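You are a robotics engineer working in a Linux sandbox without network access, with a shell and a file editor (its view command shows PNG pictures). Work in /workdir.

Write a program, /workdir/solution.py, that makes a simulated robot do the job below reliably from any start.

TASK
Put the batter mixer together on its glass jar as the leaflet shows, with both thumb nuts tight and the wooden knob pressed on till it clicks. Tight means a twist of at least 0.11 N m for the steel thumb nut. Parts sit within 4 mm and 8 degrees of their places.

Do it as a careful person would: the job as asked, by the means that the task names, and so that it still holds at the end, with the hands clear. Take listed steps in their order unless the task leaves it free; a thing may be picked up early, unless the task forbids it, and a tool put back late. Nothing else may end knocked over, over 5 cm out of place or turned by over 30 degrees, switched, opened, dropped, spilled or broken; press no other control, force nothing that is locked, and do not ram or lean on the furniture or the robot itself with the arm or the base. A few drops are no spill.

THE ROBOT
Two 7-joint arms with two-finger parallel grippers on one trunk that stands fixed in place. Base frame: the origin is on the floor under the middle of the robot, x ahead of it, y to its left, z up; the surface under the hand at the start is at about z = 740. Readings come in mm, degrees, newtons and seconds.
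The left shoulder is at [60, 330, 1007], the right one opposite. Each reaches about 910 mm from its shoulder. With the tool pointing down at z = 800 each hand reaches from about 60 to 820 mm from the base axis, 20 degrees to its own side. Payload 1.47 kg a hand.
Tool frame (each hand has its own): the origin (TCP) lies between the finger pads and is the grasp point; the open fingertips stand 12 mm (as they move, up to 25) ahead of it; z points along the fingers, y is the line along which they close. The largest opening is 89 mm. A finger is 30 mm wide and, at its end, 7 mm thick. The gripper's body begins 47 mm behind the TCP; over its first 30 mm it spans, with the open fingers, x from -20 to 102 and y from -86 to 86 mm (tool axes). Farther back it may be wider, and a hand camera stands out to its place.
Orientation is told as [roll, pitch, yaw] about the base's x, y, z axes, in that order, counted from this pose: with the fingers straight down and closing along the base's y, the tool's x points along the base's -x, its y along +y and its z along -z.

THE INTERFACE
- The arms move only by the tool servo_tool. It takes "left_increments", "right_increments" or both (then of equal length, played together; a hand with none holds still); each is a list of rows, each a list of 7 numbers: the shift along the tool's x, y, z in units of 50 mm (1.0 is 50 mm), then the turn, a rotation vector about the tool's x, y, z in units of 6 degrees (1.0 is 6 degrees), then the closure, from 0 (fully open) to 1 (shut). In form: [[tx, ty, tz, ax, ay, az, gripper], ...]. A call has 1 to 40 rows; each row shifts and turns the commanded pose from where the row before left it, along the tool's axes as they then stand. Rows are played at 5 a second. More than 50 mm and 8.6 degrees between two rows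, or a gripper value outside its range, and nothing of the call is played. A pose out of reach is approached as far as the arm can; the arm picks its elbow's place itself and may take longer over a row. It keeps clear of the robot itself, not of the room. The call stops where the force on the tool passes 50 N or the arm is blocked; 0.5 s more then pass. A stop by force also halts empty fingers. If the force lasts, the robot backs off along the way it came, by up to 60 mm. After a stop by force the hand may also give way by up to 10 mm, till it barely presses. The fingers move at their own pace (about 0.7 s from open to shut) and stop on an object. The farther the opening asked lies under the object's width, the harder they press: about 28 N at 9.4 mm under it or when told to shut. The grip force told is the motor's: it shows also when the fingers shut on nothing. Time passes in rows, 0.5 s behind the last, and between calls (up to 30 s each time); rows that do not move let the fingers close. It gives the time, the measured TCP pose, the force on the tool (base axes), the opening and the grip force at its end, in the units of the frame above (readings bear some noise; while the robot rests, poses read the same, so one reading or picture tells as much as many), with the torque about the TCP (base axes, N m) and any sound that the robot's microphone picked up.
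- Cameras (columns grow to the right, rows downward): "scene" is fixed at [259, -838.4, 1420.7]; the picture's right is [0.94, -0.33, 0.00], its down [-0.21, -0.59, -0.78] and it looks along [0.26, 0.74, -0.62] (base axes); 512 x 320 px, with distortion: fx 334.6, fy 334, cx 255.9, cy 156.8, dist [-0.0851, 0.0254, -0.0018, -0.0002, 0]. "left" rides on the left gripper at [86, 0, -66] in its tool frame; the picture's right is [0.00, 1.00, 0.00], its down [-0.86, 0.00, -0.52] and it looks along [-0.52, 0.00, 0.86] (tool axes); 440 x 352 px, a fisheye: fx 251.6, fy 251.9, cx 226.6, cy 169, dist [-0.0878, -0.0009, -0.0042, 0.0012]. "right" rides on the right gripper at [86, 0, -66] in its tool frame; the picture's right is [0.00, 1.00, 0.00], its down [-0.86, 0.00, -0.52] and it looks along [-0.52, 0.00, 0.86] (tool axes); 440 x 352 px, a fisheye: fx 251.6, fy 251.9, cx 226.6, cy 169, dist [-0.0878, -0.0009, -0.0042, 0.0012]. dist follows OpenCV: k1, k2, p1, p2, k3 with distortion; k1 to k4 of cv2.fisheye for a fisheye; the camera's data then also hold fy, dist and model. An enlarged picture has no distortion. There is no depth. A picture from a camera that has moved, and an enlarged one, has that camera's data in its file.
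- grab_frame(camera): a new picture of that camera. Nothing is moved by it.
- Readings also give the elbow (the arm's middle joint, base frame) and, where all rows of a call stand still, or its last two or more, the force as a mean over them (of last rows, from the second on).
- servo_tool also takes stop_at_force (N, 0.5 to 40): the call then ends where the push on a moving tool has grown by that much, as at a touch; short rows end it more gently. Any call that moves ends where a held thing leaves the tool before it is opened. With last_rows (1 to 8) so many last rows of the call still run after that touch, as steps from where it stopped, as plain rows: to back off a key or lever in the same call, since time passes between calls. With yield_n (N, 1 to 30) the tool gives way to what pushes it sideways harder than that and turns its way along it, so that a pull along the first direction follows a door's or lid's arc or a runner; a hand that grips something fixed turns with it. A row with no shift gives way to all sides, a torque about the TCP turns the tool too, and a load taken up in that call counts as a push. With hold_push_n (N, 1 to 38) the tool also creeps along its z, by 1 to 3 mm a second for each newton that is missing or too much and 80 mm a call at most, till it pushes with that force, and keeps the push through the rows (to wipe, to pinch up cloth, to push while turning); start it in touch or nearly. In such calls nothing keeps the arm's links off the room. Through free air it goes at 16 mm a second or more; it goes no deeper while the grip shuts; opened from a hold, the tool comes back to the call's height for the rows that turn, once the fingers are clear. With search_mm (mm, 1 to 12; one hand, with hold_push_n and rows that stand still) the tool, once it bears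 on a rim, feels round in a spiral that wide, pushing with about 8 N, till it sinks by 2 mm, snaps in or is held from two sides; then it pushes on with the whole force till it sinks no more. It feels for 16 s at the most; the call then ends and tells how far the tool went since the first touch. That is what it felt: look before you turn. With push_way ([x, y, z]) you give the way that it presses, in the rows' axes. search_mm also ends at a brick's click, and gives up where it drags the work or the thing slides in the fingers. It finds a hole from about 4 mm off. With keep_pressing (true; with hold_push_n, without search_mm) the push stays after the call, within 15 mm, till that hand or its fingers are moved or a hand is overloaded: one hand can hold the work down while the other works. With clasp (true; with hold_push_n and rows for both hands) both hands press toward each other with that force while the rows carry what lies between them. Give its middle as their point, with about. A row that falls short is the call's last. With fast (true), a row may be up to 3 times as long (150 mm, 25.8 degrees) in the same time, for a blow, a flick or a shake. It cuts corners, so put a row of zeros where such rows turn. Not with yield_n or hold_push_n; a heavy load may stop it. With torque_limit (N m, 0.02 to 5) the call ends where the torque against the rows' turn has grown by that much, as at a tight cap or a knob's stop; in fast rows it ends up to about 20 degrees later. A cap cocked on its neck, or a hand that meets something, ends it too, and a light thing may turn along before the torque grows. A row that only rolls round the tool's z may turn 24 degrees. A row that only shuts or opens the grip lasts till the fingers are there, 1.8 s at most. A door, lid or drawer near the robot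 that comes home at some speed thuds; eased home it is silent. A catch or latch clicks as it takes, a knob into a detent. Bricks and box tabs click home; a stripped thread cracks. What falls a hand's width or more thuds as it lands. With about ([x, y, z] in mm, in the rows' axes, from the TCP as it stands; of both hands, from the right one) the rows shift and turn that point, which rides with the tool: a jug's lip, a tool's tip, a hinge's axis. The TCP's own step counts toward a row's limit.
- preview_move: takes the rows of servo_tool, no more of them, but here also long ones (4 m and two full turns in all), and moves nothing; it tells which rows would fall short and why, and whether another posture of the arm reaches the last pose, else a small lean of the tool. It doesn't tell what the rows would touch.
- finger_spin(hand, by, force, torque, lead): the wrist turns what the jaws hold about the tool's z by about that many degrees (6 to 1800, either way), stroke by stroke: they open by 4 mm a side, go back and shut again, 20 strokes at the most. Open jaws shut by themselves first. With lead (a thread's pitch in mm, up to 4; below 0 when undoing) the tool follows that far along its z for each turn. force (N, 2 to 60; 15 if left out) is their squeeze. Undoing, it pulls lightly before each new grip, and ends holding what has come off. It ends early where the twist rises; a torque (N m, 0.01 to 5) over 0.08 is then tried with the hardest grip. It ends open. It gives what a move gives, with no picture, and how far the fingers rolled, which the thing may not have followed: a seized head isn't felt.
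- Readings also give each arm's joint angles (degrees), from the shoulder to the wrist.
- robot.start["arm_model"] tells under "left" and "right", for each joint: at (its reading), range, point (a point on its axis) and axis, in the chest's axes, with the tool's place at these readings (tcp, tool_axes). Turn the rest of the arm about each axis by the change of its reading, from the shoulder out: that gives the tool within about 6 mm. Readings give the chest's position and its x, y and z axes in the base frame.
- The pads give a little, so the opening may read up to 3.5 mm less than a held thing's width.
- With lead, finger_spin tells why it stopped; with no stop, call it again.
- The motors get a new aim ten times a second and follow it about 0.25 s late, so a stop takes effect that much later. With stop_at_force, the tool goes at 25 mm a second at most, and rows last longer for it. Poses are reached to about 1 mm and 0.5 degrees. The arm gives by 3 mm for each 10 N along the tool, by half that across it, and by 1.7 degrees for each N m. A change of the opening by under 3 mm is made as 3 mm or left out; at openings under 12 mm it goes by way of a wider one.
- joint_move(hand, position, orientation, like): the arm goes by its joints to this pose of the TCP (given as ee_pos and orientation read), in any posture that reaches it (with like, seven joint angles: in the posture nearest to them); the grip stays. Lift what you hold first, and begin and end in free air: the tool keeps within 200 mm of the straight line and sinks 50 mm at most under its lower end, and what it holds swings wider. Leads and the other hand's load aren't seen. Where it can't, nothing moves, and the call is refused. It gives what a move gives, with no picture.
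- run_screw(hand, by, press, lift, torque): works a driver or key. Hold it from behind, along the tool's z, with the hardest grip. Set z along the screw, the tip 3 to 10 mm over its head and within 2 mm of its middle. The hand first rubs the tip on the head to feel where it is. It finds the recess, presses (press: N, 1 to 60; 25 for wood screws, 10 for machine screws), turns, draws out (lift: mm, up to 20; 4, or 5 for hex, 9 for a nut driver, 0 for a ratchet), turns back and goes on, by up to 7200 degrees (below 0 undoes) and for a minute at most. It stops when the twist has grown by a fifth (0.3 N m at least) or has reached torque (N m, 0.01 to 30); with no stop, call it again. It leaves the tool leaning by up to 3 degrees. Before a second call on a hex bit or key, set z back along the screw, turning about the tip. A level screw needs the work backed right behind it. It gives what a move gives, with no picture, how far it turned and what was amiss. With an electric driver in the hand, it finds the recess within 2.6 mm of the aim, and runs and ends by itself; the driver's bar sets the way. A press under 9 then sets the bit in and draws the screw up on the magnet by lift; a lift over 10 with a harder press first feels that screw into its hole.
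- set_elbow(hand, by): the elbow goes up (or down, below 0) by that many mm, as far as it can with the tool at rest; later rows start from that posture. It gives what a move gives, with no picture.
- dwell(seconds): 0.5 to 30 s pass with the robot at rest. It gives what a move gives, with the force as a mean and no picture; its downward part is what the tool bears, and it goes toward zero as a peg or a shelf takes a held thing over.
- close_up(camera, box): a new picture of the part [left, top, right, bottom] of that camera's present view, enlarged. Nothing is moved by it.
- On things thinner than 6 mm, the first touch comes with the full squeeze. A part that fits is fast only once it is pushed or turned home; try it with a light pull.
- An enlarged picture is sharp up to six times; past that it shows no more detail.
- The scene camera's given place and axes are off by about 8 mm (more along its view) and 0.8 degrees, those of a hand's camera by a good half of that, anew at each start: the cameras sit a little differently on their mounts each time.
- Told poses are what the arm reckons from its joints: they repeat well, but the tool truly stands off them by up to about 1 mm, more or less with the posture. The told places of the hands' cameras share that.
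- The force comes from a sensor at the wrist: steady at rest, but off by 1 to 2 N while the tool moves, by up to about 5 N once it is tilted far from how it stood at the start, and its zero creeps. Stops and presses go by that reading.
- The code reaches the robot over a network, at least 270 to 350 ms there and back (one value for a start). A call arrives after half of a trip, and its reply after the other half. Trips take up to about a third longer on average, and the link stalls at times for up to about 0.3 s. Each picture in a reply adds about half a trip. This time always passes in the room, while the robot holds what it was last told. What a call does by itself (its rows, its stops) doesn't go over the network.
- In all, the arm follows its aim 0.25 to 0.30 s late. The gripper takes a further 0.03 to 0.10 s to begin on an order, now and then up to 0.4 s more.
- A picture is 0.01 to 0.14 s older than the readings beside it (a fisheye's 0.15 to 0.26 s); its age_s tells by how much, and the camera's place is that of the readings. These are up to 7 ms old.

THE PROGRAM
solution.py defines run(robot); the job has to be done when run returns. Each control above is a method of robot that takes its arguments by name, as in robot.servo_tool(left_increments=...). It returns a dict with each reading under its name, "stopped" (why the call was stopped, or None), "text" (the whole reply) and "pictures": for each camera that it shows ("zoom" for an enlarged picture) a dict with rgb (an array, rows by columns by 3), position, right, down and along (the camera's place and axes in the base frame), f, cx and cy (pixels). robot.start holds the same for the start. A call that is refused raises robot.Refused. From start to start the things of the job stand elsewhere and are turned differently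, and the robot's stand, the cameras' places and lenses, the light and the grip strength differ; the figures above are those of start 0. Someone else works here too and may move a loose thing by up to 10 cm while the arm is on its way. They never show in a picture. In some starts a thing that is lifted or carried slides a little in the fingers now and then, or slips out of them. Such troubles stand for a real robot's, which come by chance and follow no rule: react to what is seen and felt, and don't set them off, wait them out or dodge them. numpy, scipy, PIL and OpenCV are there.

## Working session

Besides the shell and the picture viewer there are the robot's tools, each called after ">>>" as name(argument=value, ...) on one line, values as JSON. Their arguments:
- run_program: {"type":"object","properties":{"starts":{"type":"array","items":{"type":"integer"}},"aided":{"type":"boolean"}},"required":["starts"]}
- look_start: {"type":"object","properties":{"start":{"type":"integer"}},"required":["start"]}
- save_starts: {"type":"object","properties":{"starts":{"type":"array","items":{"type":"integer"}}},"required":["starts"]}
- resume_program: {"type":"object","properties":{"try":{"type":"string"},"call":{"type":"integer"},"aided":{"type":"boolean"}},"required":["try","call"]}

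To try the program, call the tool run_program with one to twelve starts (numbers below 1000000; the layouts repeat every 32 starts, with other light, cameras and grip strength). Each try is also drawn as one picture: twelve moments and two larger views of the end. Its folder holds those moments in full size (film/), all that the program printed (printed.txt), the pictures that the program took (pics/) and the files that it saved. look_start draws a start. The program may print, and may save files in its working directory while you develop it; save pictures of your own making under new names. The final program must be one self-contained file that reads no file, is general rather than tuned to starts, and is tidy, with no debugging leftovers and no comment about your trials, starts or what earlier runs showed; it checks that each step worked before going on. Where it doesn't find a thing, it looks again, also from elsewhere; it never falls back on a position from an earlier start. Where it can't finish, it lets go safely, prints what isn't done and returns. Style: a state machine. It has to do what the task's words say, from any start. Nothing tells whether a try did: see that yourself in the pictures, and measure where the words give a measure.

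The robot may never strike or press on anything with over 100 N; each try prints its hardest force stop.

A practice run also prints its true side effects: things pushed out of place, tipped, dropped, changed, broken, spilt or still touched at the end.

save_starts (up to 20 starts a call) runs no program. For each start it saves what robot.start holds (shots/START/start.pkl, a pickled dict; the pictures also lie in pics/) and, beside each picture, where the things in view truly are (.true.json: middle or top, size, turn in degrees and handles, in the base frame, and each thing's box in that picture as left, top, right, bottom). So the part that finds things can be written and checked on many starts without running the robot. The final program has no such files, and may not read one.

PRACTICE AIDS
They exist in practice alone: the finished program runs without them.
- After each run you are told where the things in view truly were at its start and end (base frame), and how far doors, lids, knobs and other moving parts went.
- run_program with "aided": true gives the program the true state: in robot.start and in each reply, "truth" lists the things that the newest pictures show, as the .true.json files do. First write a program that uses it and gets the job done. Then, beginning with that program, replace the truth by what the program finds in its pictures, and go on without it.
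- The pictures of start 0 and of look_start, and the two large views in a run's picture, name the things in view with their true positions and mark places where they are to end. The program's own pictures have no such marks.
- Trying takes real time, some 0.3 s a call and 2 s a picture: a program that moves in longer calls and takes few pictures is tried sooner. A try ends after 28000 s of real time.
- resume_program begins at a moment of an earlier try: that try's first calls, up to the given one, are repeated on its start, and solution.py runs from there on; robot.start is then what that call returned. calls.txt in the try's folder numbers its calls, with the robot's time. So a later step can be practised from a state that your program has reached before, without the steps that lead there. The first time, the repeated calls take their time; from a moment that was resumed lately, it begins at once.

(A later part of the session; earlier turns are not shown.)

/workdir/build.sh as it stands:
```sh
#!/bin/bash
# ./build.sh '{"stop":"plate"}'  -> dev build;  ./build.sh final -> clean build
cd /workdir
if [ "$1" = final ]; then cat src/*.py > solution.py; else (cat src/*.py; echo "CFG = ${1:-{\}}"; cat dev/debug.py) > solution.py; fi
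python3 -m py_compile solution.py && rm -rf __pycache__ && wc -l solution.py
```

```bash
cd /workdir; cat src/35_survey.py src/20_shape.py; grep -c . runs/047_start77/log.txt; grep -E 'locate |!!' runs/047_start77/log.txt | cut -c1-150
```

```text
# ---------------------------------------------------------------- the table from above

MAP_CORNER, MAP_SIZE, MAP_PAD = np.array([110.0, -660.0]), (800, 1320), 80
TILE_HALF = 160


def ramp(value, low, high):
    return np.clip((value - low) / (high - low), 0, 1)


def colour_evidence(colour, tone, wood):
    """From 0 to 1, how well each pixel has that colour, judged against the wood's."""
    red, yellow = tone[..., 1] - wood[1], tone[..., 2] - wood[2]
    not_green = ramp(red, -0.45, -0.3)
    if colour == "red":
        return ramp(red - 0.3 * np.maximum(yellow, 0), 0.12, 0.35)
    if colour == "green":
        return ramp(-red, 0.25, 0.45)
    if colour == "yellow":
        return ramp(yellow - 1.2 * red, 0.12, 0.4) * not_green
    if colour == "grey":
        return ramp(-yellow, 0.06, 0.22) * not_green * ramp(-red, -0.1, 0)
    return ramp(yellow, -0.25, -0.1) * ramp(-np.abs(red), -0.25, -0.15) * ramp(-yellow, -0.6, -0.4)


def map_xy():
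    """The xy of the map's cells. It has a cell a millimetre, rows along x."""
    return np.moveaxis(np.mgrid[:MAP_SIZE[0], :MAP_SIZE[1]], 0, -1) + MAP_CORNER


def footprint(points, margin):
    """The map's cells that lie under some points, or within a margin of them."""
    hull = cv2.convexHull(np.round(points[:, :2] - MAP_CORNER).astype(np.int32)[:, ::-1].copy())
    cells = cv2.fillConvexPoly(np.zeros(MAP_SIZE, np.uint8), hull, 1)
    return cv2.polylines(cells, [hull], True, 1, 2 * margin) > 0


@functools.cache
def top_stencils(kind):
    """For each way that a part may lie: its edge points from above, points inside it and points round it."""
    stencils = []
    for R in kind.lies:
        shape, T = kind.plain, pose(-R @ kind.core, R)
        eye = apply(inv(T), [0.01, 0.02, 400])
        edges = shape.edges[shape.outline(eye)]
        edges = edges[~shape.hides(eye, edges[:, 0])]
        points, along = apply(T, edges[:, 0]), edges[:, 1] @ R.T
        low = np.abs(points[:, 2]) < 24
        parts = [stencil(points[low][:, [1, 0]] + MAP_PAD, along[low][:, :2] * [1, -1], 60)]
        body = np.zeros((2 * MAP_PAD, 2 * MAP_PAD), np.uint8)
        for corners in np.round(apply(T, shape.triangles)[..., [1, 0]] + MAP_PAD).astype(np.int32):
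            cv2.fillConvexPoly(body, corners, 1)
        depth, away = cv2.distanceTransform(body, cv2.DIST_L2, 3), cv2.distanceTransform(1 - body, cv2.DIST_L2, 3)
        for layer, cells, count in ((8, depth > 2, 20), (9, (away > 7) & (away < 9), 10)):
            cells = np.argwhere(cells)
            cells = cells[np.linspace(0, len(cells) - 1, count).astype(int)]
            parts.append(np.column_stack([np.full(count, layer), cells]))
        stencils.append(parts)
    return stencils


class Survey:
    """Pictures of the table, each of the tile round an (x, y), and where in them things seem to lie.

    What lies behind the points of `cover` does not count as shown.
    """

    def __init__(self, views, table, cover=()):
        self.views, self.table, self.cover = views, table, np.array(cover)
        self.level = table + 22
        self.wood = {name: np.median([np.median(view.tone[::8, ::8], axis=(0, 1))
                                      for view in views.values() if view.name == name], axis=0)
                     for name in {view.name for view in views.values()}}

    def flats(self, z):
        """For each tile: its view, its slice of the map, its tones at that height and which of them it shows."""
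        for tile, view in self.views.items():
            low = np.maximum(np.array(tile) - TILE_HALF - MAP_CORNER, 0).astype(int)
            high = np.minimum(np.array(tile) + TILE_HALF - MAP_CORNER, MAP_SIZE).astype(int)
            part = np.s_[low[0]:high[0], low[1]:high[1]]
            xy = np.moveaxis(np.mgrid[part], 0, -1) + MAP_CORNER
            pixels = view.project(np.dstack([xy, np.full(xy.shape[:2], z)]))
            seen = view.inside(pixels, 1)
            if len(self.cover):
                shadow = view.eye + (self.cover - view.eye) * (z - view.eye[2]) / (self.cover[:, 2:] - view.eye[2])
                seen &= ~footprint(shadow, 3)[part]
            yield view, part, sample(view.tone, pixels), seen

    def colour_map(self, colour, z):
        evidence = np.zeros(MAP_SIZE, np.float32)
        for view, part, tone, seen in self.flats(z):
            evidence[part] = np.maximum(evidence[part], colour_evidence(colour, tone, self.wood[view.name]) * seen)
        return evidence

    def edge_map(self, z, spread):
        edges = np.zeros((8, *MAP_SIZE), np.float32)
        for _, part, tone, seen in self.flats(z):
            edges[(slice(None), *part)] = np.maximum(edges[(slice(None), *part)], edge_maps(tone, spread) * seen)
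        return edges

    def edges(self):
        return self.edge_map(self.level, 1)

    def spots(self, kind, allowed):
        """The places where a kind of part may lie, as (score, xy, rotation), the likeliest first."""
        colour = self.colour_map(kind.colour, self.level)
        maps = np.concatenate([self.edges, [cv2.dilate(colour, np.ones((3, 3))), 1 - colour * (kind.colour != "wood")]])
        maps = np.pad((maps * 255).astype(np.uint8), ((0, 0), (MAP_PAD, MAP_PAD), (MAP_PAD, MAP_PAD)))
        left, top, width, height = cv2.boundingRect(allowed.astype(np.uint8))
        best, which = np.zeros((height, width), np.float32), np.zeros((height, width), int)
        for i, parts in enumerate(top_stencils(kind)):
            edge, inside, around = (slide(maps[:, top:, left:], points, height, width) for points in parts)
            score = edge * (0.3 + 0.7 * inside) * (0.6 + 0.4 * around)
            which[score > best] = i
            best = np.maximum(best, score)
        best *= allowed[top:top + height, left:left + width]
        while best.max() > 0:
            row, column = np.unravel_index(best.argmax(), best.shape)
            yield float(best[row, column]), MAP_CORNER + [top + row, left + column], kind.lies[which[row, column]]
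            cv2.circle(best, (int(column), int(row)), int(max(20, 0.55 * kind.radius)), 0, -1)

    def examine(self, kind, spot):
        """A spot of a small part, judged again by fitting the part's shape to it."""
        score, xy, _ = spot
        view = self.views[min(self.views, key=lambda tile: np.abs(xy - tile).max())]
        fit, T = identify([view], kind, np.array([*xy, self.level]), (12, 12, 0))
        return 0.3 * score + 0.7 * fit, apply(T, kind.core)[:2], T[:3, :3]

    def board(self, jar):
        """Pose of the top of the board on which the jar stands."""
        top = self.table + BOARD_THICK
        shape, reach = Shape(8).hole(square(2, 0) * [*BOARD_HALF, 1]), 140
        pad = int(norm(BOARD_HALF)) + reach
        maps = np.pad((self.edge_map(top, 3) * 255).astype(np.uint8), ((0, 0), (pad, pad), (pad, pad)))
        found = []
        for yaw in np.arange(-15, 15.1, 0.5):
            R = turn(Z, yaw)
            cells = (shape.edges[:, 0] @ R.T)[:, :2] + jar[:2] - MAP_CORNER + pad - reach
            points = stencil(cells[:, ::-1], (shape.edges[:, 1] @ R.T)[:, :2] * [1, -1], 250)
            score = cv2.GaussianBlur(slide(maps, points, 2 * reach, 2 * reach), (0, 0), 2)
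            shift = np.array(np.unravel_index(score.argmax(), score.shape)) - reach
            found.append((score.max(), pose([*(jar[:2] + shift), top], R)))
        T = max(found, key=first)[1]
        return refine(list(self.views.values()), shape, T, (4, 3, 2, 1.5), Prior(T, [5, 5, 0.1, 0.01, 0.01, 1]))[1]

    def leaflet(self, board):
        """Pose of the leaflet behind the board, from the middle of its lower edge with x up the sheet, or None."""
        paling = np.zeros(MAP_SIZE, np.float32)
        for _, part, tone, seen in self.flats(self.table):
            step = cv2.filter2D(tone[..., 2], -1, np.array([[1, 1, 1, 1, 0, -1, -1, -1, -1]]).T / 4)
            paling[part] = np.maximum(paling[part], ramp(step, 0.03, 0.25) * seen)
        paling *= (map_xy() - board[:2, 3]) @ board[:2, 0] > BOARD_HALF[0] + 5
        maps, found = np.pad((paling * 255).astype(np.uint8), LEAFLET_WIDTH)[None], []
        for yaw in np.arange(-21, 21.1, 0.75):
            cells = np.round(LEAFLET_WIDTH * (1 + np.outer(np.linspace(-0.5, 0.5, 70), heading(yaw + 90)[:2]))).astype(int)
            score = cv2.GaussianBlur(slide(maps, [(0, *cell) for cell in cells], *MAP_SIZE), (0, 0), 1.5)
            xy = MAP_CORNER + np.unravel_index(score.argmax(), score.shape)
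            found.append((score.max(), pose([*xy, self.table], turn(Z, yaw) @ turn(Y, LEAFLET_LEAN - 90))))
        score, T = max(found, key=first)
        if score < 0.15:
            return None
        shape = Shape(6).hole((square(1, 0) + [0.5, 0, 0]) * [LEAFLET_HEIGHT, LEAFLET_WIDTH, 1])
        return refine(list(self.views.values()), shape, T, (8, 6, 4, 3, 2), Prior(T, [1, 10, 2, 0.5, 0.3, 0.5]))[1]


# ---------------------------------------------------------------- shapes

def ring(radius, z, at=(0, 0), n=40, phase=0.0):
    a = np.radians(phase) + np.arange(n) * 2 * np.pi / n
    return np.column_stack([at[0] + radius * np.cos(a), at[1] + radius * np.sin(a), np.full(n, float(z))])


def square(side, z, at=(0, 0)):
    return ring(side / 2 ** 0.5, z, at, 4, 45)


def slot(x0, x1, radius, z):
    """Outline of a bar along x with round ends."""
    a = np.radians(np.linspace(-90, 90, 13))
    end = np.column_stack([radius * np.cos(a), radius * np.sin(a), np.zeros(13)])
    return np.vstack([end + [x1, 0, z], -end + [x0, 0, z]])


def teeth(count, root, tip, root_width, tip_width, z, phase=0.0):
    foot = (root ** 2 - root_width ** 2 / 4) ** 0.5
    tooth = np.array([[foot, -root_width / 2, z], [tip, -tip_width / 2, z],
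                      [tip, tip_width / 2, z], [foot, root_width / 2, z]])
    return np.vstack([tooth @ turn(Z, phase + 360 * i / count).T for i in range(count)])


class Shape:
    """A rigid thing as triangles, which hide, and points on the edges that a camera may see.

    Each edge point has the edge's direction and the normals of the two faces that meet there.
    A sharp edge shows whenever one of them faces the camera, any other only as an outline.
    """

    def __init__(self, step):
        self.step = step
        self.triangles = np.zeros((0, 3, 3))
        self.edges = np.zeros((0, 4, 3))
        self.sharp = np.zeros(0, bool)

    def middle(self):
        return self.edges[:, 0].mean(0)

    def _edges(self, starts, ends, normals, others, sharp):
        for a, b, n, m, s in zip(starts, ends, normals, others, np.broadcast_to(sharp, len(starts))):
            count = max(1, round(norm(b - a) / self.step))
            rows = [[a + (b - a) * (i + 0.5) / count, unit(b - a), n, m] for i in range(count)]
            self.edges = np.concatenate([self.edges, rows])
            self.sharp = np.r_[self.sharp, [s] * count]

    def solid(self, rings, smooth=False, caps=(True, True)):
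        """Add the body spanned by these rings; a cap that is False is buried in another body."""
        rings = np.array(rings)
        ahead = np.roll(rings, -1, axis=1)
        axis = unit(np.cross(rings[0], ahead[0]).sum(0))
        sides = unit(np.cross(ahead[:-1] - rings[:-1], rings[1:] - rings[:-1]))
        faces = [np.broadcast_to(-axis, rings[0].shape), *sides, np.broadcast_to(axis, rings[0].shape)]
        for i in range(len(rings)):
            if (i > 0 or caps[0]) and (i < len(rings) - 1 or caps[1]):
                self._edges(rings[i], ahead[i], faces[i], faces[i + 1], (faces[i] * faces[i + 1]).sum(1) < 0.93)
        for i, side in enumerate(sides):
            self._edges(rings[i], rings[i + 1], side, np.roll(side, 1, axis=0), not smooth)
            self._faces(rings[i], ahead[i], ahead[i + 1])
            self._faces(rings[i], ahead[i + 1], rings[i + 1])
        self._faces(ahead[0], rings[0], rings[0].mean(0))
        self._faces(rings[-1], ahead[-1], rings[-1].mean(0))
        return self

    def _faces(self, *corners):
        self.triangles = np.concatenate([self.triangles, np.stack(np.broadcast_arrays(*corners), axis=1)])

    def round(self, profile, at=(0, 0), n=24, caps=(True, True)):
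        """Add a turned body from (radius, z) pairs."""
        return self.solid([ring(r, z, at, n) for r, z in profile], True, caps)

    def wire(self, path, radius):
        for a, b in zip(path[:-1], path[1:]):
            T = pose(a, frame(b - a))
            self.solid([apply(T, ring(radius, z, n=8)) for z in (0, norm(b - a))], True, (False, False))
        return self

    def hole(self, outline, normal=Z):
        """Add the mouth of a hole in a flat face."""
        normals = np.broadcast_to(normal, outline.shape)
        self._edges(outline, np.roll(outline, -1, axis=0), normals, normals, True)
        return self

    def outline(self, eye):
        """Indices of the edge points that face an eye, given in the shape's frame."""
        look = unit(eye - self.edges[:, 0])
        a, b = (look * self.edges[:, 2]).sum(1), (look * self.edges[:, 3]).sum(1)
        shown = np.where(self.sharp, np.maximum(a, b) > 0.02, a * b < 0)
        return np.flatnonzero(shown & (np.abs((look * self.edges[:, 1]).sum(1)) < 0.95))

    def hides(self, eye, points):
        """Which points, given in the shape's frame, lie behind it as seen from the eye."""
        a, b, c = (self.triangles - eye).transpose(1, 0, 2)
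        normal = np.cross(b - a, c - a)
        depth = (normal * a).sum(1)
        front = depth < 0
        a, b, c, normal, depth = a[front], b[front], c[front], normal[front], depth[front]
        rays = points - eye
        inside = (rays @ np.cross(a, b).T <= 0) & (rays @ np.cross(b, c).T <= 0) & (rays @ np.cross(c, a).T <= 0)
        short = rays - 0.6 * unit(rays)
        return (inside & (short @ normal.T < depth)).any(1)


74
  fit167 locate r crank a=0.47 core [553.59  15.98 915.39] tilt 0.5 yaw -171.8 d [-0.38  3.18  0.24] r [-0.28  0.37  8.7 ]
  fit168 locate r crank a=0.69 core [553.77  15.36 914.42] tilt 2.5 yaw -170.4 d [-0.25  0.02 -0.72] r [-0.46  2.48  0.6 ]
  fit169 locate r crank a=0.69 core [553.77  15.38 914.43] tilt 2.5 yaw -170.4 d [-0.28  1.19 -2.11] r [-0.54  2.47  3.59]
  fit170 locate r knob a=0.70 core [529.89  10.81 938.81] tilt 2.6 yaw 59.4 d [-0.53  0.08 -4.84] r [-1.53 -2.13  1.07]
  fit172 locate r crank a=0.70 core [553.74  15.34 913.88] tilt 2.6 yaw -170.5 d [-0.31 -0.01 -1.04] r [-1.16  2.31 -0.05]
  fit173 locate r crank a=0.70 core [553.75  15.35 913.86] tilt 2.6 yaw -170.5 d [ 0.36  0.11 -0.36] r [-1.17  2.33  0.55]
  fit174 locate r crank a=0.70 core [553.74  15.34 913.88] tilt 2.6 yaw -170.5 d [-0.19 -0.27 -0.35] r [-1.1   2.34 -2.45]
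  fit175 locate r knob a=0.60 core [529.94  10.79 938.32] tilt 2.6 yaw 59.3 d [-0.36  0.23 -5.11] r [-1.3  -2.23 -0.15]
  fit177 locate r crank a=0.71 core [568.47  -3.2  913.88] tilt 3.0 yaw -109.6 d [ 0.97  0.19 -1.12] r [-1.69  2.47 -0.93]
  fit178 locate r crank a=0.71 core [568.47  -3.22 913.88] tilt 2.9 yaw -109.6 d [-0.1   0.04 -0.42] r [-1.71  2.38  1.44]
  fit179 locate r crank a=0.71 core [568.48  -3.23 913.88] tilt 2.9 yaw -109.6 d [-0.34 -0.49 -0.43] r [-1.65  2.44 -1.6 ]
  fit180 locate r knob a=0.63 core [561.19 -26.44 938.22] tilt 3.3 yaw 121.4 d [-0.53  0.15 -5.29] r [-0.82 -3.24  0.32]
  fit182 locate r crank a=0.73 core [568.65  -3.13 914.13] tilt 3.1 yaw -109.4 d [ 0.99  0.28 -1.15] r [-1.67  2.63  0.13]
  fit183 locate r crank a=0.73 core [568.64  -3.15 914.13] tilt 3.1 yaw -109.4 d [-0.31  0.43 -0.46] r [-1.7   2.59  1.67]
  fit184 locate r crank a=0.73 core [568.65  -3.15 914.12] tilt 3.1 yaw -109.4 d [-0.53 -0.09 -0.46] r [-1.63  2.64 -1.33]
  fit185 locate r knob a=0.65 core [561.51 -26.38 938.36] tilt 3.3 yaw 121.8 d [-0.52  0.05 -5.43] r [-0.83 -3.15  0.26]
  fit187 locate r crank a=0.12 core [553.    17.83 916.15] tilt 0.5 yaw -177.2 d [0.27 1.6  0.7 ] r [-0.1  -0.46  3.3 ]
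  fit188 locate r crank a=0.56 core [591.67   0.84 914.55] tilt 3.3 yaw -50.0 d [-0.03  0.29 -0.9 ] r [-2.    2.65  1.05]
  fit189 locate r crank a=0.56 core [591.67   0.86 914.55] tilt 3.3 yaw -50.0 d [ 0.41 -0.38 -0.2 ] r [-1.92  2.71 -1.95]
  fit190 locate r knob a=0.00 core [607.62 -17.04 943.95] tilt 0.0 yaw 58.3 d [-0.  0.  0.] r [0. 0. 0.]
!!  ['check'] the knob does not sit right
  fit192 locate r crank a=0.74 core [591.26   1.24 914.19] tilt 2.9 yaw -50.0 d [ 0.38  0.36 -0.51] r [-1.88  2.16 -0.1 ]
  fit193 locate r crank a=0.74 core [591.27   1.24 914.2 ] tilt 2.8 yaw -50.0 d [-0.07  0.3  -1.2 ] r [-1.9   2.12  1.08]
  fit194 locate r crank a=0.74 core [591.27   1.24 914.2 ] tilt 2.8 yaw -50.0 d [-0.13  0.09 -0.5 ] r [-1.84  2.16 -1.92]
  fit195 locate r knob a=0.67 core [607.8  -16.8  938.25] tilt 3.0 yaw 56.8 d [ 0.13 -0.76 -4.95] r [ 2.69  1.37 -1.71]
!!  ['wind_back'] the crank stood 131 degrees off and had to be turned back
  fit197 locate r crank a=0.69 core [565.62  -1.66 915.59] tilt 3.2 yaw -118.6 d [0.18 1.12 0.09] r [1.94 2.54 1.78]
  fit198 locate r crank a=0.69 core [565.65  -1.68 915.61] tilt 3.2 yaw -118.6 d [ 0.2  -0.24 -0.59] r [ 2.08  2.47 -1.66]
  fit199 locate r crank a=0.69 core [565.64  -1.69 915.61] tilt 3.2 yaw -118.6 d [-0.06  0.01 -0.59] r [2.   2.5  1.36]
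  fit200 locate r knob a=0.65 core [553.41 -22.54 939.67] tilt 3.1 yaw -12.9 d [-0.09 -0.27 -4.33] r [ 1.91 -2.41  0.89]
!!  ['wind_back'] the crank stood 63 degrees off and had to be turned back
  fit202 locate r crank a=0.75 core [553.15  19.67 914.54] tilt 3.8 yaw 178.6 d [ 0.21  0.35 -0.52] r [ 2.97  2.31 -0.05]
  fit203 locate r crank a=0.75 core [553.16  19.67 914.54] tilt 3.8 yaw 178.6 d [ 0.23  0.31 -1.22] r [2.95 2.35 1.56]
  fit204 locate r crank a=0.75 core [553.14  19.66 914.54] tilt 3.8 yaw 178.6 d [-0.47 -0.2  -0.52] r [ 3.    2.27 -1.44]
  fit205 locate r knob a=0.65 core [529.14  21.28 939.13] tilt 3.3 yaw -75.1 d [-0.01 -0.23 -4.43] r [ 1.93 -2.69  0.58]
```

```bash
cd /workdir; rm -rf /tmp/src_048; cp -r src /tmp/src_048; ./build.sh '{"troubles":16}'
```

```text
2560 solution.py
```

>>> run_program(starts=[96,97,98,99,100,103,104,105])

```text
start 96: the program ran to its end; ended at 1902 s after 709 calls; force stops 0; side effects: none; picture: runs/048_start96/film.png
truly, at the start (base frame, mm): wire beater middle [600.0, 112.0, 771.0], turned -89.0 degrees; wire beater middle [661.0, 49.0, 771.0], turned -81.0 degrees; cream gear plate middle [454.0, 204.0, 775.0], turned 150.0 degrees; small brass gear middle [629.0, -327.0, 758.0], turned 141.0 degrees; small brass gear middle [610.0, -276.0, 758.0], turned 177.0 degrees; large red gear middle [580.0, -392.0, 779.0], turned -116.0 degrees; green bridge middle [570.0, -280.0, 764.0], turned -90.0 degrees; green crank middle [396.0, 2.0, 767.0], turned -178.0 degrees; steel thumb nut middle [548.0, -495.0, 759.0], turned 65.0 degrees; steel thumb nut middle [684.0, -435.0, 759.0], turned -1.0 degrees; wooden crank knob middle [488.0, -345.0, 764.0], turned 107.0 degrees; glass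 mixer jar middle [565.0, -80.0, 807.0], turned -90.0 degrees; oak parts board middle [545.0, -80.0, 754.0], turned -90.0 degrees
truly, at the end (base frame, mm): wire beater middle [553.0, -54.0, 823.0], turned -91.0 degrees; wire beater middle [550.0, -105.0, 823.0], turned 90.0 degrees; cream gear plate middle [568.0, -80.0, 879.0], turned -95.0 degrees; small brass gear middle [549.0, -105.0, 874.0], turned 88.0 degrees; small brass gear middle [555.0, -53.0, 874.0], turned 89.0 degrees; large red gear middle [577.0, -81.0, 895.0], turned -96.0 degrees; green bridge middle [577.0, -81.0, 885.0], turned -95.0 degrees; green crank middle [554.0, -78.0, 921.0], turned 174.0 degrees; steel thumb nut middle [581.0, -31.0, 896.0], turned 9.0 degrees; steel thumb nut middle [572.0, -131.0, 896.0], turned -52.0 degrees; wooden crank knob middle [530.0, -76.0, 937.0], turned -38.0 degrees
beater 1: in place
beater 2: in place
plate: in place
brass gear 1: in place
brass gear 2: in place
red gear: in place
bridge: in place
thumb nut 1: in place
thumb nut 2: in place
crank: in place
knob: in place
The mixer is put together.

start 97: the program ran to its end; ended at 2200 s after 779 calls; force stops 0; side effects: none; picture: runs/048_start97/film.png
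truly, at the start (base frame, mm): wire beater middle [585.0, 463.0, 756.0], turned -147.0 degrees; wire beater middle [382.0, 263.0, 771.0], turned -121.0 degrees; cream gear plate middle [349.0, 413.0, 775.0], turned 108.0 degrees; small brass gear middle [268.0, -56.0, 758.0], turned -175.0 degrees; small brass gear middle [528.0, 129.0, 758.0], turned -176.0 degrees; large red gear middle [392.0, -258.0, 779.0], turned 102.0 degrees; green bridge middle [420.0, -80.0, 764.0], turned -90.0 degrees; green crank middle [244.0, 213.0, 767.0], turned -10.0 degrees; steel thumb nut middle [268.0, -230.0, 759.0], turned 125.0 degrees; steel thumb nut middle [490.0, -196.0, 759.0], turned -45.0 degrees; wooden crank knob middle [339.0, -60.0, 764.0], turned 21.0 degrees; glass mixer jar middle [415.0, 120.0, 807.0], turned -90.0 degrees; oak parts board middle [395.0, 120.0, 754.0], turned -90.0 degrees; leaflet middle [740.0, 30.0, 873.0], turned -74.0 degrees
truly, at the end (base frame, mm): wire beater middle [401.0, 94.0, 823.0], turned 90.0 degrees; wire beater middle [401.0, 146.0, 823.0], turned -90.0 degrees; cream gear plate middle [417.0, 120.0, 879.0], turned -90.0 degrees; small brass gear middle [402.0, 94.0, 874.0], turned 89.0 degrees; small brass gear middle [402.0, 147.0, 874.0], turned -90.0 degrees; large red gear middle [427.0, 120.0, 895.0], turned 178.0 degrees; green bridge middle [427.0, 121.0, 885.0], turned -90.0 degrees; green crank middle [403.0, 121.0, 921.0], turned 178.0 degrees; steel thumb nut middle [426.0, 70.0, 896.0], turned 106.0 degrees; steel thumb nut middle [427.0, 170.0, 896.0], turned -18.0 degrees; wooden crank knob middle [379.0, 121.0, 936.0], turned -33.0 degrees; pot stand frame middle [505.0, -715.0, 749.0], turned -90.0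 degrees; dark slat middle [605.0, -685.0, 749.0], turned -88.0 degrees; dark slat middle [649.0, -685.0, 749.0], turned -91.0 degrees
beater 1: in place
beater 2: the beater is not where it seemed to be
beater 2: the beater is not where it seemed to be
beater 2: in place
plate: in place
brass gear 1: in place
brass gear 2: in place
red gear: in place
bridge: in place
thumb nut 1: in place
thumb nut 2: in place
crank: in place
knob: in place
The mixer is put together.

start 98: the program ran to its end; ended at 2085 s after 733 calls; force stops 0; side effects: none; picture: runs/048_start98/film.png
truly, at the start (base frame, mm): wire beater middle [512.0, 404.0, 771.0], turned 54.0 degrees; wire beater middle [591.0, 258.0, 755.0], turned 17.0 degrees; cream gear plate middle [346.0, 392.0, 775.0], turned -154.0 degrees; small brass gear middle [284.0, -166.0, 758.0], turned 88.0 degrees; small brass gear middle [505.0, 81.0, 758.0], turned 164.0 degrees; large red gear middle [495.0, -286.0, 779.0], turned 33.0 degrees; green bridge middle [420.0, -130.0, 764.0], turned -90.0 degrees; green crank middle [224.0, -67.0, 767.0], turned 18.0 degrees; steel thumb nut middle [232.0, -265.0, 759.0], turned -59.0 degrees; steel thumb nut middle [343.0, -284.0, 759.0], turned 91.0 degrees; wooden crank knob middle [600.0, -250.0, 752.0], turned 45.0 degrees; glass mixer jar middle [415.0, 70.0, 807.0], turned -90.0 degrees; oak parts board middle [395.0, 70.0, 754.0], turned -90.0 degrees; leaflet middle [727.0, -31.0, 873.0], turned -88.0 degrees
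truly, at the end (base frame, mm): wire beater middle [401.0, 96.0, 823.0], turned 180.0 degrees; wire beater middle [401.0, 44.0, 823.0], turned 180.0 degrees; cream gear plate middle [418.0, 70.0, 879.0], turned -89.0 degrees; small brass gear middle [402.0, 44.0, 874.0], turned 90.0 degrees; small brass gear middle [401.0, 96.0, 874.0], turned 0.0 degrees; large red gear middle [427.0, 70.0, 895.0], turned -179.0 degrees; green bridge middle [427.0, 70.0, 885.0], turned -89.0 degrees; green crank middle [404.0, 70.0, 920.0], turned -179.0 degrees; steel thumb nut middle [427.0, 20.0, 896.0], turned 104.0 degrees; steel thumb nut middle [426.0, 120.0, 896.0], turned -16.0 degrees; wooden crank knob middle [380.0, 70.0, 936.0], turned -160.0 degrees; pot stand frame middle [505.0, -765.0, 749.0], turned -90.0 degrees; dark slat middle [605.0, -735.0, 749.0], turned -88.0 degrees
beater 1: in place
beater 2: in place
plate: in place
brass gear 1: in place
brass gear 2: in place
red gear: in place
bridge: in place
thumb nut 1: in place
thumb nut 2: in place
crank: in place
knob: in place
The mixer is put together.

start 99: the program ran to its end; ended at 2010 s after 735 calls; force stops 0; side effects: none; picture: runs/048_start99/film.png
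truly, at the start (base frame, mm): wire beater middle [551.0, 256.0, 771.0], turned -16.0 degrees; wire beater middle [444.0, 245.0, 771.0], turned 128.0 degrees; cream gear plate middle [484.0, 446.0, 775.0], turned 26.0 degrees; small brass gear middle [329.0, -115.0, 758.0], turned 162.0 degrees; small brass gear middle [477.0, -69.0, 758.0], turned -179.0 degrees; large red gear middle [540.0, -170.0, 779.0], turned -105.0 degrees; green bridge middle [420.0, -80.0, 764.0], turned -90.0 degrees; green crank middle [302.0, -48.0, 767.0], turned 21.0 degrees; steel thumb nut middle [297.0, -168.0, 759.0], turned -32.0 degrees; steel thumb nut middle [362.0, -254.0, 759.0], turned 32.0 degrees; wooden crank knob middle [196.0, -45.0, 752.0], turned -156.0 degrees; glass mixer jar middle [415.0, 120.0, 807.0], turned -90.0 degrees; oak parts board middle [395.0, 120.0, 754.0], turned -90.0 degrees; leaflet middle [733.0, 40.0, 873.0], turned -95.0 degrees
truly, at the end (base frame, mm): wire beater middle [401.0, 147.0, 823.0], turned 90.0 degrees; wire beater middle [401.0, 95.0, 823.0], turned 179.0 degrees; cream gear plate middle [418.0, 121.0, 879.0], turned -90.0 degrees; small brass gear middle [401.0, 147.0, 874.0], turned 179.0 degrees; small brass gear middle [402.0, 96.0, 874.0], turned -91.0 degrees; large red gear middle [427.0, 121.0, 895.0], turned 0.0 degrees; green bridge middle [427.0, 122.0, 885.0], turned 90.0 degrees; green crank middle [404.0, 121.0, 921.0], turned 180.0 degrees; steel thumb nut middle [427.0, 71.0, 896.0], turned -15.0 degrees; steel thumb nut middle [427.0, 171.0, 896.0], turned -47.0 degrees; wooden crank knob middle [380.0, 121.0, 936.0], turned 121.0 degrees; pot stand frame middle [505.0, -715.0, 749.0], turned -90.0 degrees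; dark slat middle [605.0, -685.0, 749.0], turned -88.0 degrees; dark slat middle [649.0, -685.0, 749.0], turned -91.0 degrees
beater 1: in place
beater 2: in place
plate: in place
brass gear 1: in place
brass gear 2: in place
red gear: in place
bridge: in place
thumb nut 1: in place
thumb nut 2: in place
crank: in place
knob: in place
The mixer is put together.

start 100: the program ran to its end; ended at 2207 s after 814 calls; force stops 0; side effects: none; picture: runs/048_start100/film.png
truly, at the start (base frame, mm): wire beater middle [734.0, 194.0, 756.0], turned -102.0 degrees; wire beater middle [671.0, 40.0, 773.0], turned -169.0 degrees; cream gear plate middle [460.0, 194.0, 775.0], turned 12.0 degrees; small brass gear middle [531.0, -269.0, 758.0], turned -84.0 degrees; small brass gear middle [667.0, -36.0, 758.0], turned 1.0 degrees; large red gear middle [685.0, -400.0, 779.0], turned -142.0 degrees; green bridge middle [570.0, -280.0, 764.0], turned -90.0 degrees; green crank middle [698.0, -139.0, 767.0], turned -109.0 degrees; steel thumb nut middle [560.0, -469.0, 759.0], turned 98.0 degrees; steel thumb nut middle [496.0, -479.0, 759.0], turned -156.0 degrees; wooden crank knob middle [348.0, -306.0, 752.0], turned -153.0 degrees; glass mixer jar middle [565.0, -80.0, 807.0], turned -90.0 degrees; oak parts board middle [545.0, -80.0, 754.0], turned -90.0 degrees
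truly, at the end (base frame, mm): wire beater middle [551.0, -105.0, 823.0], turned -89.0 degrees; wire beater middle [551.0, -53.0, 823.0], turned 180.0 degrees; cream gear plate middle [568.0, -79.0, 879.0], turned -91.0 degrees; small brass gear middle [552.0, -53.0, 874.0], turned -90.0 degrees; small brass gear middle [551.0, -105.0, 874.0], turned 91.0 degrees; large red gear middle [577.0, -79.0, 895.0], turned -93.0 degrees; green bridge middle [577.0, -78.0, 885.0], turned -91.0 degrees; green crank middle [554.0, -77.0, 920.0], turned 177.0 degrees; steel thumb nut middle [576.0, -129.0, 896.0], turned 75.0 degrees; steel thumb nut middle [578.0, -29.0, 896.0], turned -78.0 degrees; wooden crank knob middle [530.0, -76.0, 936.0], turned -165.0 degrees
beater 1: in place
beater 2: in place
plate: the plate slipped out of the fingers
plate: in place
brass gear 1: in place
brass gear 2: in place
red gear: in place
bridge: in place
thumb nut 1: in place
thumb nut 2: in place
crank: in place
knob: in place
The mixer is put together.

start 103: the program ran to its end; ended at 2300 s after 970 calls; force stops 0; side effects: none; picture: runs/048_start103/film.png
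truly, at the start (base frame, mm): wire beater middle [539.0, 330.0, 771.0], turned 28.0 degrees; wire beater middle [710.0, 403.0, 755.0], turned 168.0 degrees; cream gear plate middle [377.0, 218.0, 775.0], turned 169.0 degrees; small brass gear middle [326.0, -171.0, 758.0], turned -93.0 degrees; small brass gear middle [658.0, 159.0, 758.0], turned 51.0 degrees; large red gear middle [470.0, -285.0, 779.0], turned 100.0 degrees; green bridge middle [520.0, -130.0, 764.0], turned -90.0 degrees; green crank middle [353.0, 94.0, 767.0], turned -123.0 degrees; steel thumb nut middle [395.0, -254.0, 759.0], turned -164.0 degrees; steel thumb nut middle [396.0, -328.0, 759.0], turned -174.0 degrees; wooden crank knob middle [386.0, -70.0, 764.0], turned -145.0 degrees; glass mixer jar middle [515.0, 70.0, 807.0], turned -90.0 degrees; oak parts board middle [495.0, 70.0, 754.0], turned -90.0 degrees
truly, at the end (base frame, mm): wire beater middle [499.0, 44.0, 823.0], turned -89.0 degrees; wire beater middle [499.0, 96.0, 823.0], turned -90.0 degrees; cream gear plate middle [514.0, 71.0, 879.0], turned -89.0 degrees; small brass gear middle [499.0, 44.0, 874.0], turned 91.0 degrees; small brass gear middle [498.0, 96.0, 874.0], turned 0.0 degrees; large red gear middle [523.0, 71.0, 895.0], turned -89.0 degrees; green bridge middle [523.0, 71.0, 885.0], turned 91.0 degrees; green crank middle [353.0, 94.0, 767.0], turned -123.0 degrees; steel thumb nut middle [395.0, -254.0, 759.0], turned -164.0 degrees; steel thumb nut middle [396.0, -328.0, 759.0], turned -174.0 degrees; wooden crank knob middle [386.0, -70.0, 764.0], turned -145.0 degrees
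beater 1: the beater slipped out of the fingers
beater 1: in place
beater 2: the beater slipped out of the fingers
beater 2: in place
plate: in place
brass gear 1: in place
brass gear 2: in place
red gear: in place
bridge: the bridge slipped out of the fingers
bridge: the bridge is not where it seemed to be
bridge: the bridge is not where it seemed to be
bridge: the bridge is not where it seemed to be
bridge: the bridge is not where it seemed to be
bridge: the bridge is not where it seemed to be
bridge: the bridge is not where it seemed to be
bridge: no bridge was found
bridge: no bridge was found
bridge: no bridge was found
bridge: no bridge was found
Not done: bridge, thumb nut 1, thumb nut 2, crank, knob

start 104: the program ran to its end; ended at 2128 s after 788 calls; force stops 0; side effects: none; picture: runs/048_start104/film.png
truly, at the start (base frame, mm): wire beater middle [359.0, 275.0, 771.0], turned -83.0 degrees; wire beater middle [647.0, 150.0, 755.0], turned -17.0 degrees; cream gear plate middle [447.0, 162.0, 775.0], turned -175.0 degrees; small brass gear middle [608.0, -367.0, 758.0], turned 148.0 degrees; small brass gear middle [263.0, -145.0, 746.0], turned 99.0 degrees; large red gear middle [467.0, -403.0, 779.0], turned 82.0 degrees; green bridge middle [470.0, -230.0, 764.0], turned -90.0 degrees; green crank middle [330.0, -22.0, 767.0], turned -87.0 degrees; steel thumb nut middle [565.0, -395.0, 759.0], turned 91.0 degrees; steel thumb nut middle [279.0, -359.0, 759.0], turned -52.0 degrees; wooden crank knob middle [573.0, -229.0, 764.0], turned -152.0 degrees; glass mixer jar middle [465.0, -30.0, 807.0], turned -90.0 degrees; oak parts board middle [445.0, -30.0, 754.0], turned -90.0 degrees; leaflet middle [791.0,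 -47.0, 873.0], turned -93.0 degrees
truly, at the end (base frame, mm): wire beater middle [450.0, -56.0, 823.0], turned -1.0 degrees; wire beater middle [451.0, -4.0, 823.0], turned 91.0 degrees; cream gear plate middle [467.0, -31.0, 879.0], turned -92.0 degrees; small brass gear middle [452.0, -5.0, 874.0], turned 0.0 degrees; small brass gear middle [450.0, -56.0, 874.0], turned 88.0 degrees; large red gear middle [477.0, -31.0, 895.0], turned -2.0 degrees; green bridge middle [476.0, -31.0, 885.0], turned 88.0 degrees; green crank middle [453.0, -31.0, 920.0], turned 178.0 degrees; steel thumb nut middle [478.0, 19.0, 896.0], turned 105.0 degrees; steel thumb nut middle [474.0, -81.0, 896.0], turned 43.0 degrees; wooden crank knob middle [429.0, -29.0, 936.0], turned -22.0 degrees
beater 1: in place
beater 2: in place
plate: in place
brass gear 1: in place
brass gear 2: in place
red gear: in place
bridge: in place
thumb nut 1: in place
thumb nut 2: the right hand did not get where it was sent
thumb nut 2: in place
crank: the crank is not where it seemed to be
crank: in place
knob: in place
The mixer is put together.

start 105: the program ran to its end; ended at 2040 s after 732 calls; force stops 0; side effects: none; picture: runs/048_start105/film.png
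truly, at the start (base frame, mm): wire beater middle [551.0, 164.0, 767.0], turned 161.0 degrees; wire beater middle [474.0, 313.0, 773.0], turned 37.0 degrees; cream gear plate middle [332.0, 349.0, 775.0], turned -105.0 degrees; small brass gear middle [524.0, 73.0, 758.0], turned -62.0 degrees; small brass gear middle [365.0, -188.0, 758.0], turned 108.0 degrees; large red gear middle [359.0, -258.0, 779.0], turned -14.0 degrees; green bridge middle [420.0, -180.0, 764.0], turned -90.0 degrees; green crank middle [238.0, 75.0, 767.0], turned -37.0 degrees; steel thumb nut middle [416.0, -333.0, 759.0], turned 165.0 degrees; steel thumb nut middle [250.0, -324.0, 759.0], turned -146.0 degrees; wooden crank knob middle [613.0, -290.0, 752.0], turned -140.0 degrees; glass mixer jar middle [415.0, 20.0, 807.0], turned -90.0 degrees; oak parts board middle [395.0, 20.0, 754.0], turned -90.0 degrees; leaflet middle [734.0, -35.0, 873.0], turned -99.0 degrees
truly, at the end (base frame, mm): wire beater middle [401.0, -6.0, 823.0], turned -89.0 degrees; wire beater middle [402.0, 46.0, 823.0], turned 180.0 degrees; cream gear plate middle [418.0, 20.0, 879.0], turned -91.0 degrees; small brass gear middle [401.0, -6.0, 874.0], turned 90.0 degrees; small brass gear middle [403.0, 46.0, 874.0], turned 89.0 degrees; large red gear middle [428.0, 19.0, 895.0], turned 2.0 degrees; green bridge middle [427.0, 19.0, 885.0], turned -91.0 degrees; green crank middle [404.0, 19.0, 920.0], turned -178.0 degrees; steel thumb nut middle [428.0, 69.0, 896.0], turned 102.0 degrees; steel thumb nut middle [427.0, -31.0, 896.0], turned 133.0 degrees; wooden crank knob middle [380.0, 18.0, 936.0], turned -150.0 degrees; pot stand frame middle [505.0, -815.0, 749.0], turned -90.0 degrees
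beater 1: in place
beater 2: in place
plate: in place
brass gear 1: in place
brass gear 2: in place
red gear: in place
bridge: in place
thumb nut 1: in place
thumb nut 2: in place
crank: in place
knob: in place
The mixer is put together.
```

```bash
cd /workdir; grep -E 'locate_base|finger_spin|== .*(tighten|press)|screw_down' runs/048_start96/log.txt | cut -c1-200
```

```text
  fit24 locate_base r jar a=0.66 core [564.33 -79.64 763.96] tilt 0.1 yaw -90.2 d [-2.36 -1.67 -0.04] r [ 0.06  0.01 -0.2 ]
  fit25 locate_base r jar a=0.66 core [564.32 -79.64 763.96] tilt 0.1 yaw -90.2
  fit26 locate_base r jar a=0.66 core [564.33 -79.64 763.96] tilt 0.1 yaw -90.2 d [0.   0.01 0.  ] r [ 0.  0. -0.]
  fit34 locate_base r jar a=0.63 core [564.46 -79.76 763.9 ] tilt 0.1 yaw -90.3 d [ 0.12  0.12 -0.06] r [ 0.01 -0.01 -0.15]
  fit35 locate_base r jar a=0.63 core [564.45 -79.76 763.9 ] tilt 0.1 yaw -90.3 d [ 0.12  0.12 -0.06] r [ 0.01 -0.01 -0.15]
  fit38 locate_base r jar a=0.63 core [564.22 -79.62 764.01] tilt 0.1 yaw -89.8 d [-0.13 -0.23  0.11] r [-0.19 -0.    0.52]
  fit39 locate_base r jar a=0.63 core [564.24 -79.63 764.01] tilt 0.1 yaw -89.9 d [-0.12 -0.22  0.11] r [-0.18 -0.    0.49]
  fit47 locate_base r jar a=0.58 core [564.1  -79.42 763.96] tilt 0.2 yaw -90.0 d [-0.21 -0.14 -0.05] r [-0.05  0.11 -0.11]
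  fit48 locate_base r jar a=0.58 core [564.1  -79.42 763.96] tilt 0.2 yaw -90.0 d [-0.21 -0.14 -0.05] r [-0.05  0.11 -0.11]
  fit51 locate_base r jar a=0.57 core [564.07 -79.94 763.78] tilt 0.1 yaw -90.3 d [ 0.53 -0.03 -0.18] r [ 0.24 -0.18 -0.36]
  fit52 locate_base r jar a=0.57 core [564.04 -79.9  763.79] tilt 0.1 yaw -90.2 d [ 0.48 -0.06 -0.16] r [ 0.23 -0.16 -0.26]
  fit59 locate_base r plate a=0.75 core [563.89 -79.28 867.32] tilt 0.1 yaw -90.4 d [-0.01 -0.05 -0.14] r [ 0.02 -0.04  0.06]
  fit63 locate_base r plate a=0.71 core [563.94 -79.53 867.43] tilt 0.1 yaw -90.5 d [0.25 0.05 0.1 ] r [ 0.11 -0.05 -0.12]
  fit69 locate_base r plate a=0.72 core [564.07 -79.45 867.27] tilt 0.1 yaw -90.5 d [-0.08  0.13 -0.16] r [-0.12  0.08  0.01]
  fit72 locate_base r plate a=0.72 core [564.07 -79.4  867.11] tilt 0.1 yaw -90.5 d [-0.05  0.   -0.16] r [0.03 0.01 0.01]
  fit78 locate_base r plate a=0.74 core [564.02 -79.38 867.18] tilt 0.1 yaw -90.3 d [-0.02 -0.06  0.07] r [ 0.07 -0.15  0.11]
  fit81 locate_base r plate a=0.73 core [564.18 -79.51 867.5 ] tilt 0.1 yaw -90.4 d [0.13 0.16 0.32] r [ 0.    0.02 -0.01]
  fit86 locate_base r plate a=0.74 core [564.38 -79.35 867.41] tilt 0.2 yaw -90.3 d [-0.17  0.2  -0.08] r [-0.16  0.06  0.03]
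  fit89 locate_base r plate a=0.73 core [564.66 -79.65 867.37] tilt 0.1 yaw -90.4 d [ 0.3   0.29 -0.04] r [ 0.05  0.05 -0.13]
  fit94 locate_base r plate a=0.76 core [564.62 -79.35 867.3 ] tilt 0.1 yaw -90.4 d [-0.3  -0.04 -0.07] r [ 0.01 -0.08  0.07]
  fit97 locate_base r bridged plate a=0.73 core [564.7  -79.63 867.46] tilt 0.5 yaw -90.5 d [0.28 0.07 0.16] r [-0.36  0.14 -0.08]
  fit102 locate_base r bridged plate a=0.76 core [564.95 -78.93 867.45] tilt 0.6 yaw -90.9 d [-0.7   0.25 -0.01] r [-0.16 -0.12 -0.42]
== #467 t=1093 real=1553 thumb nut 1: tighten
   #488 finger_spin left {'hand': 'left', 'by': 780, 'lead': 1.0, 'torque': 0.2} pos [576.5 -27.2 920.8] F [-0.3 -0.5  0.2] M [ 0.07 -0.05 -0.01] gap 39.6 stop=None ['fingers rolled: 780.0']
  fit104 screw_down l thumb nut a=0.73 core [576.23 -28.38 900.71] tilt 0.2 yaw -0.3 d [ 0.85  1.73 -0.5 ] r [-0.24 -0.06 30.19]
   #493 finger_spin left {'hand': 'left', 'by': 780, 'lead': 1.0, 'torque': 0.2} pos [577.1 -27.4 920.1] F [-0.4 -0.3  0.1] M [ 0.03 -0.06 -0.01] gap 39.6 stop=None ['fingers rolled: 780.0']
  fit105 screw_down l thumb nut a=0.66 core [576.18 -27.93 898.69] tilt 0.1 yaw -0.8 d [-0.05  0.45 -0.02] r [ 0.18 -0.05 -0.54]
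   #498 finger_spin left {'hand': 'left', 'by': 780, 'lead': 1.0, 'torque': 0.2} pos [577.5 -27.8 918.1] F [-0.4 -0.5  0.1] M [ 0.06 -0.05 -0.01] gap 39.6 stop=the twist at the wrist rose to the torqu
  fit106 screw_down l thumb nut a=0.68 core [576.85 -27.56 896.9 ] tilt 0.2 yaw 13.2 d [0.67 0.38 0.22] r [ 0.24 -0.05 14.02]
  fit107 locate_base l bridged plate a=0.70 core [566.75 -78.06 867.57] tilt 0.3 yaw -90.9 d [-0.9   1.79  0.14] r [ 0.34  0.09 -0.04]
  fit110 locate_base r bridged plate a=0.71 core [565.31 -78.07 867.41] tilt 0.4 yaw -91.3 d [ 0.04 -1.44 -0.16] r [-0.1  -0.17 -0.36]
  fit115 locate_base r bridged plate a=0.74 core [565.38 -78.92 867.76] tilt 0.4 yaw -91.6 d [0.84 0.08 0.34] r [-0.01  0.05 -0.36]
== #550 t=1413 real=2566 thumb nut 2: tighten
   #573 finger_spin right {'hand': 'right', 'by': 780, 'lead': 1.0, 'torque': 0.2} pos [ 573.2 -129.8  923.5] F [-0.3 -0.2 -0.2] M [ 0.02 -0.05 -0.01] gap 41.3 stop=None ['fingers rolled: 780.0']
  fit117 screw_down r thumb nut a=0.81 core [ 572.68 -130.92  900.87] tilt 0.1 yaw 88.1 d [-1.87 -1.19 -0.91] r [ 0.41 -0.24 29.5 ]
   #578 finger_spin right {'hand': 'right', 'by': 780, 'lead': 1.0, 'torque': 0.2} pos [ 570.2 -131.2  920.1] F [-0.2 -0.2 -0.2] M [ 0.02 -0.04  0.  ] gap 41.3 stop=None ['fingers rolled: 780.0']
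  fit118 screw_down r thumb nut a=0.76 core [ 569.93 -131.    898.56] tilt 0.2 yaw 87.7 d [-0.17  2.75 -0.31] r [ 0.1  -0.1  -0.48]
   #583 finger_spin right {'hand': 'right', 'by': 780, 'lead': 1.0, 'torque': 0.2} pos [ 569.2 -130.5  918.9] F [-0.3 -0.2  0. ] M [ 0.02 -0.06  0.  ] gap 40.3 stop=the twist at the wrist rose to the 
  fit119 screw_down r thumb nut a=0.83 core [ 568.51 -130.74  896.97] tilt 0.3 yaw 98.1 d [0.2  1.43 0.21] r [-0.31  0.28 10.47]
  fit120 locate_base r bridged plate a=0.76 core [563.53 -79.96 867.18] tilt 0.4 yaw -95.1 d [ 1.1  -1.81 -0.59] r [ 0.  -0.  -3.5]
  fit123 locate_base l bridged plate a=0.74 core [564.77 -79.81 867.61] tilt 0.2 yaw -94.8 d [-0.27  1.22  0.44] r [0.15 0.15 0.34]
  fit129 locate_base l bridged plate a=0.70 core [564.76 -79.89 867.34] tilt 0.3 yaw -94.9 d [ 0.08 -0.   -0.28] r [-0.09 -0.09 -0.09]
  fit135 locate_base r bridged plate a=0.77 core [563.52 -79.8  867.44] tilt 0.5 yaw -95.1 d [ 0.01 -1.24  0.1 ] r [-0.2   0.04 -0.22]
  fit143 locate_base r bridged plate a=0.75 core [563.34 -79.83 867.19] tilt 0.5 yaw -95.2 d [ 0.05 -0.18 -0.26] r [ 0.07 -0.21 -0.11]
== #682 t=1844 real=3627 knob: press
  fit148 locate_base r bridged plate a=0.74 core [566.94 -80.18 867.15] tilt 0.6 yaw -95.6 d [ 0.02  3.62 -0.  ] r [-0.07 -0.01 -0.35]
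```

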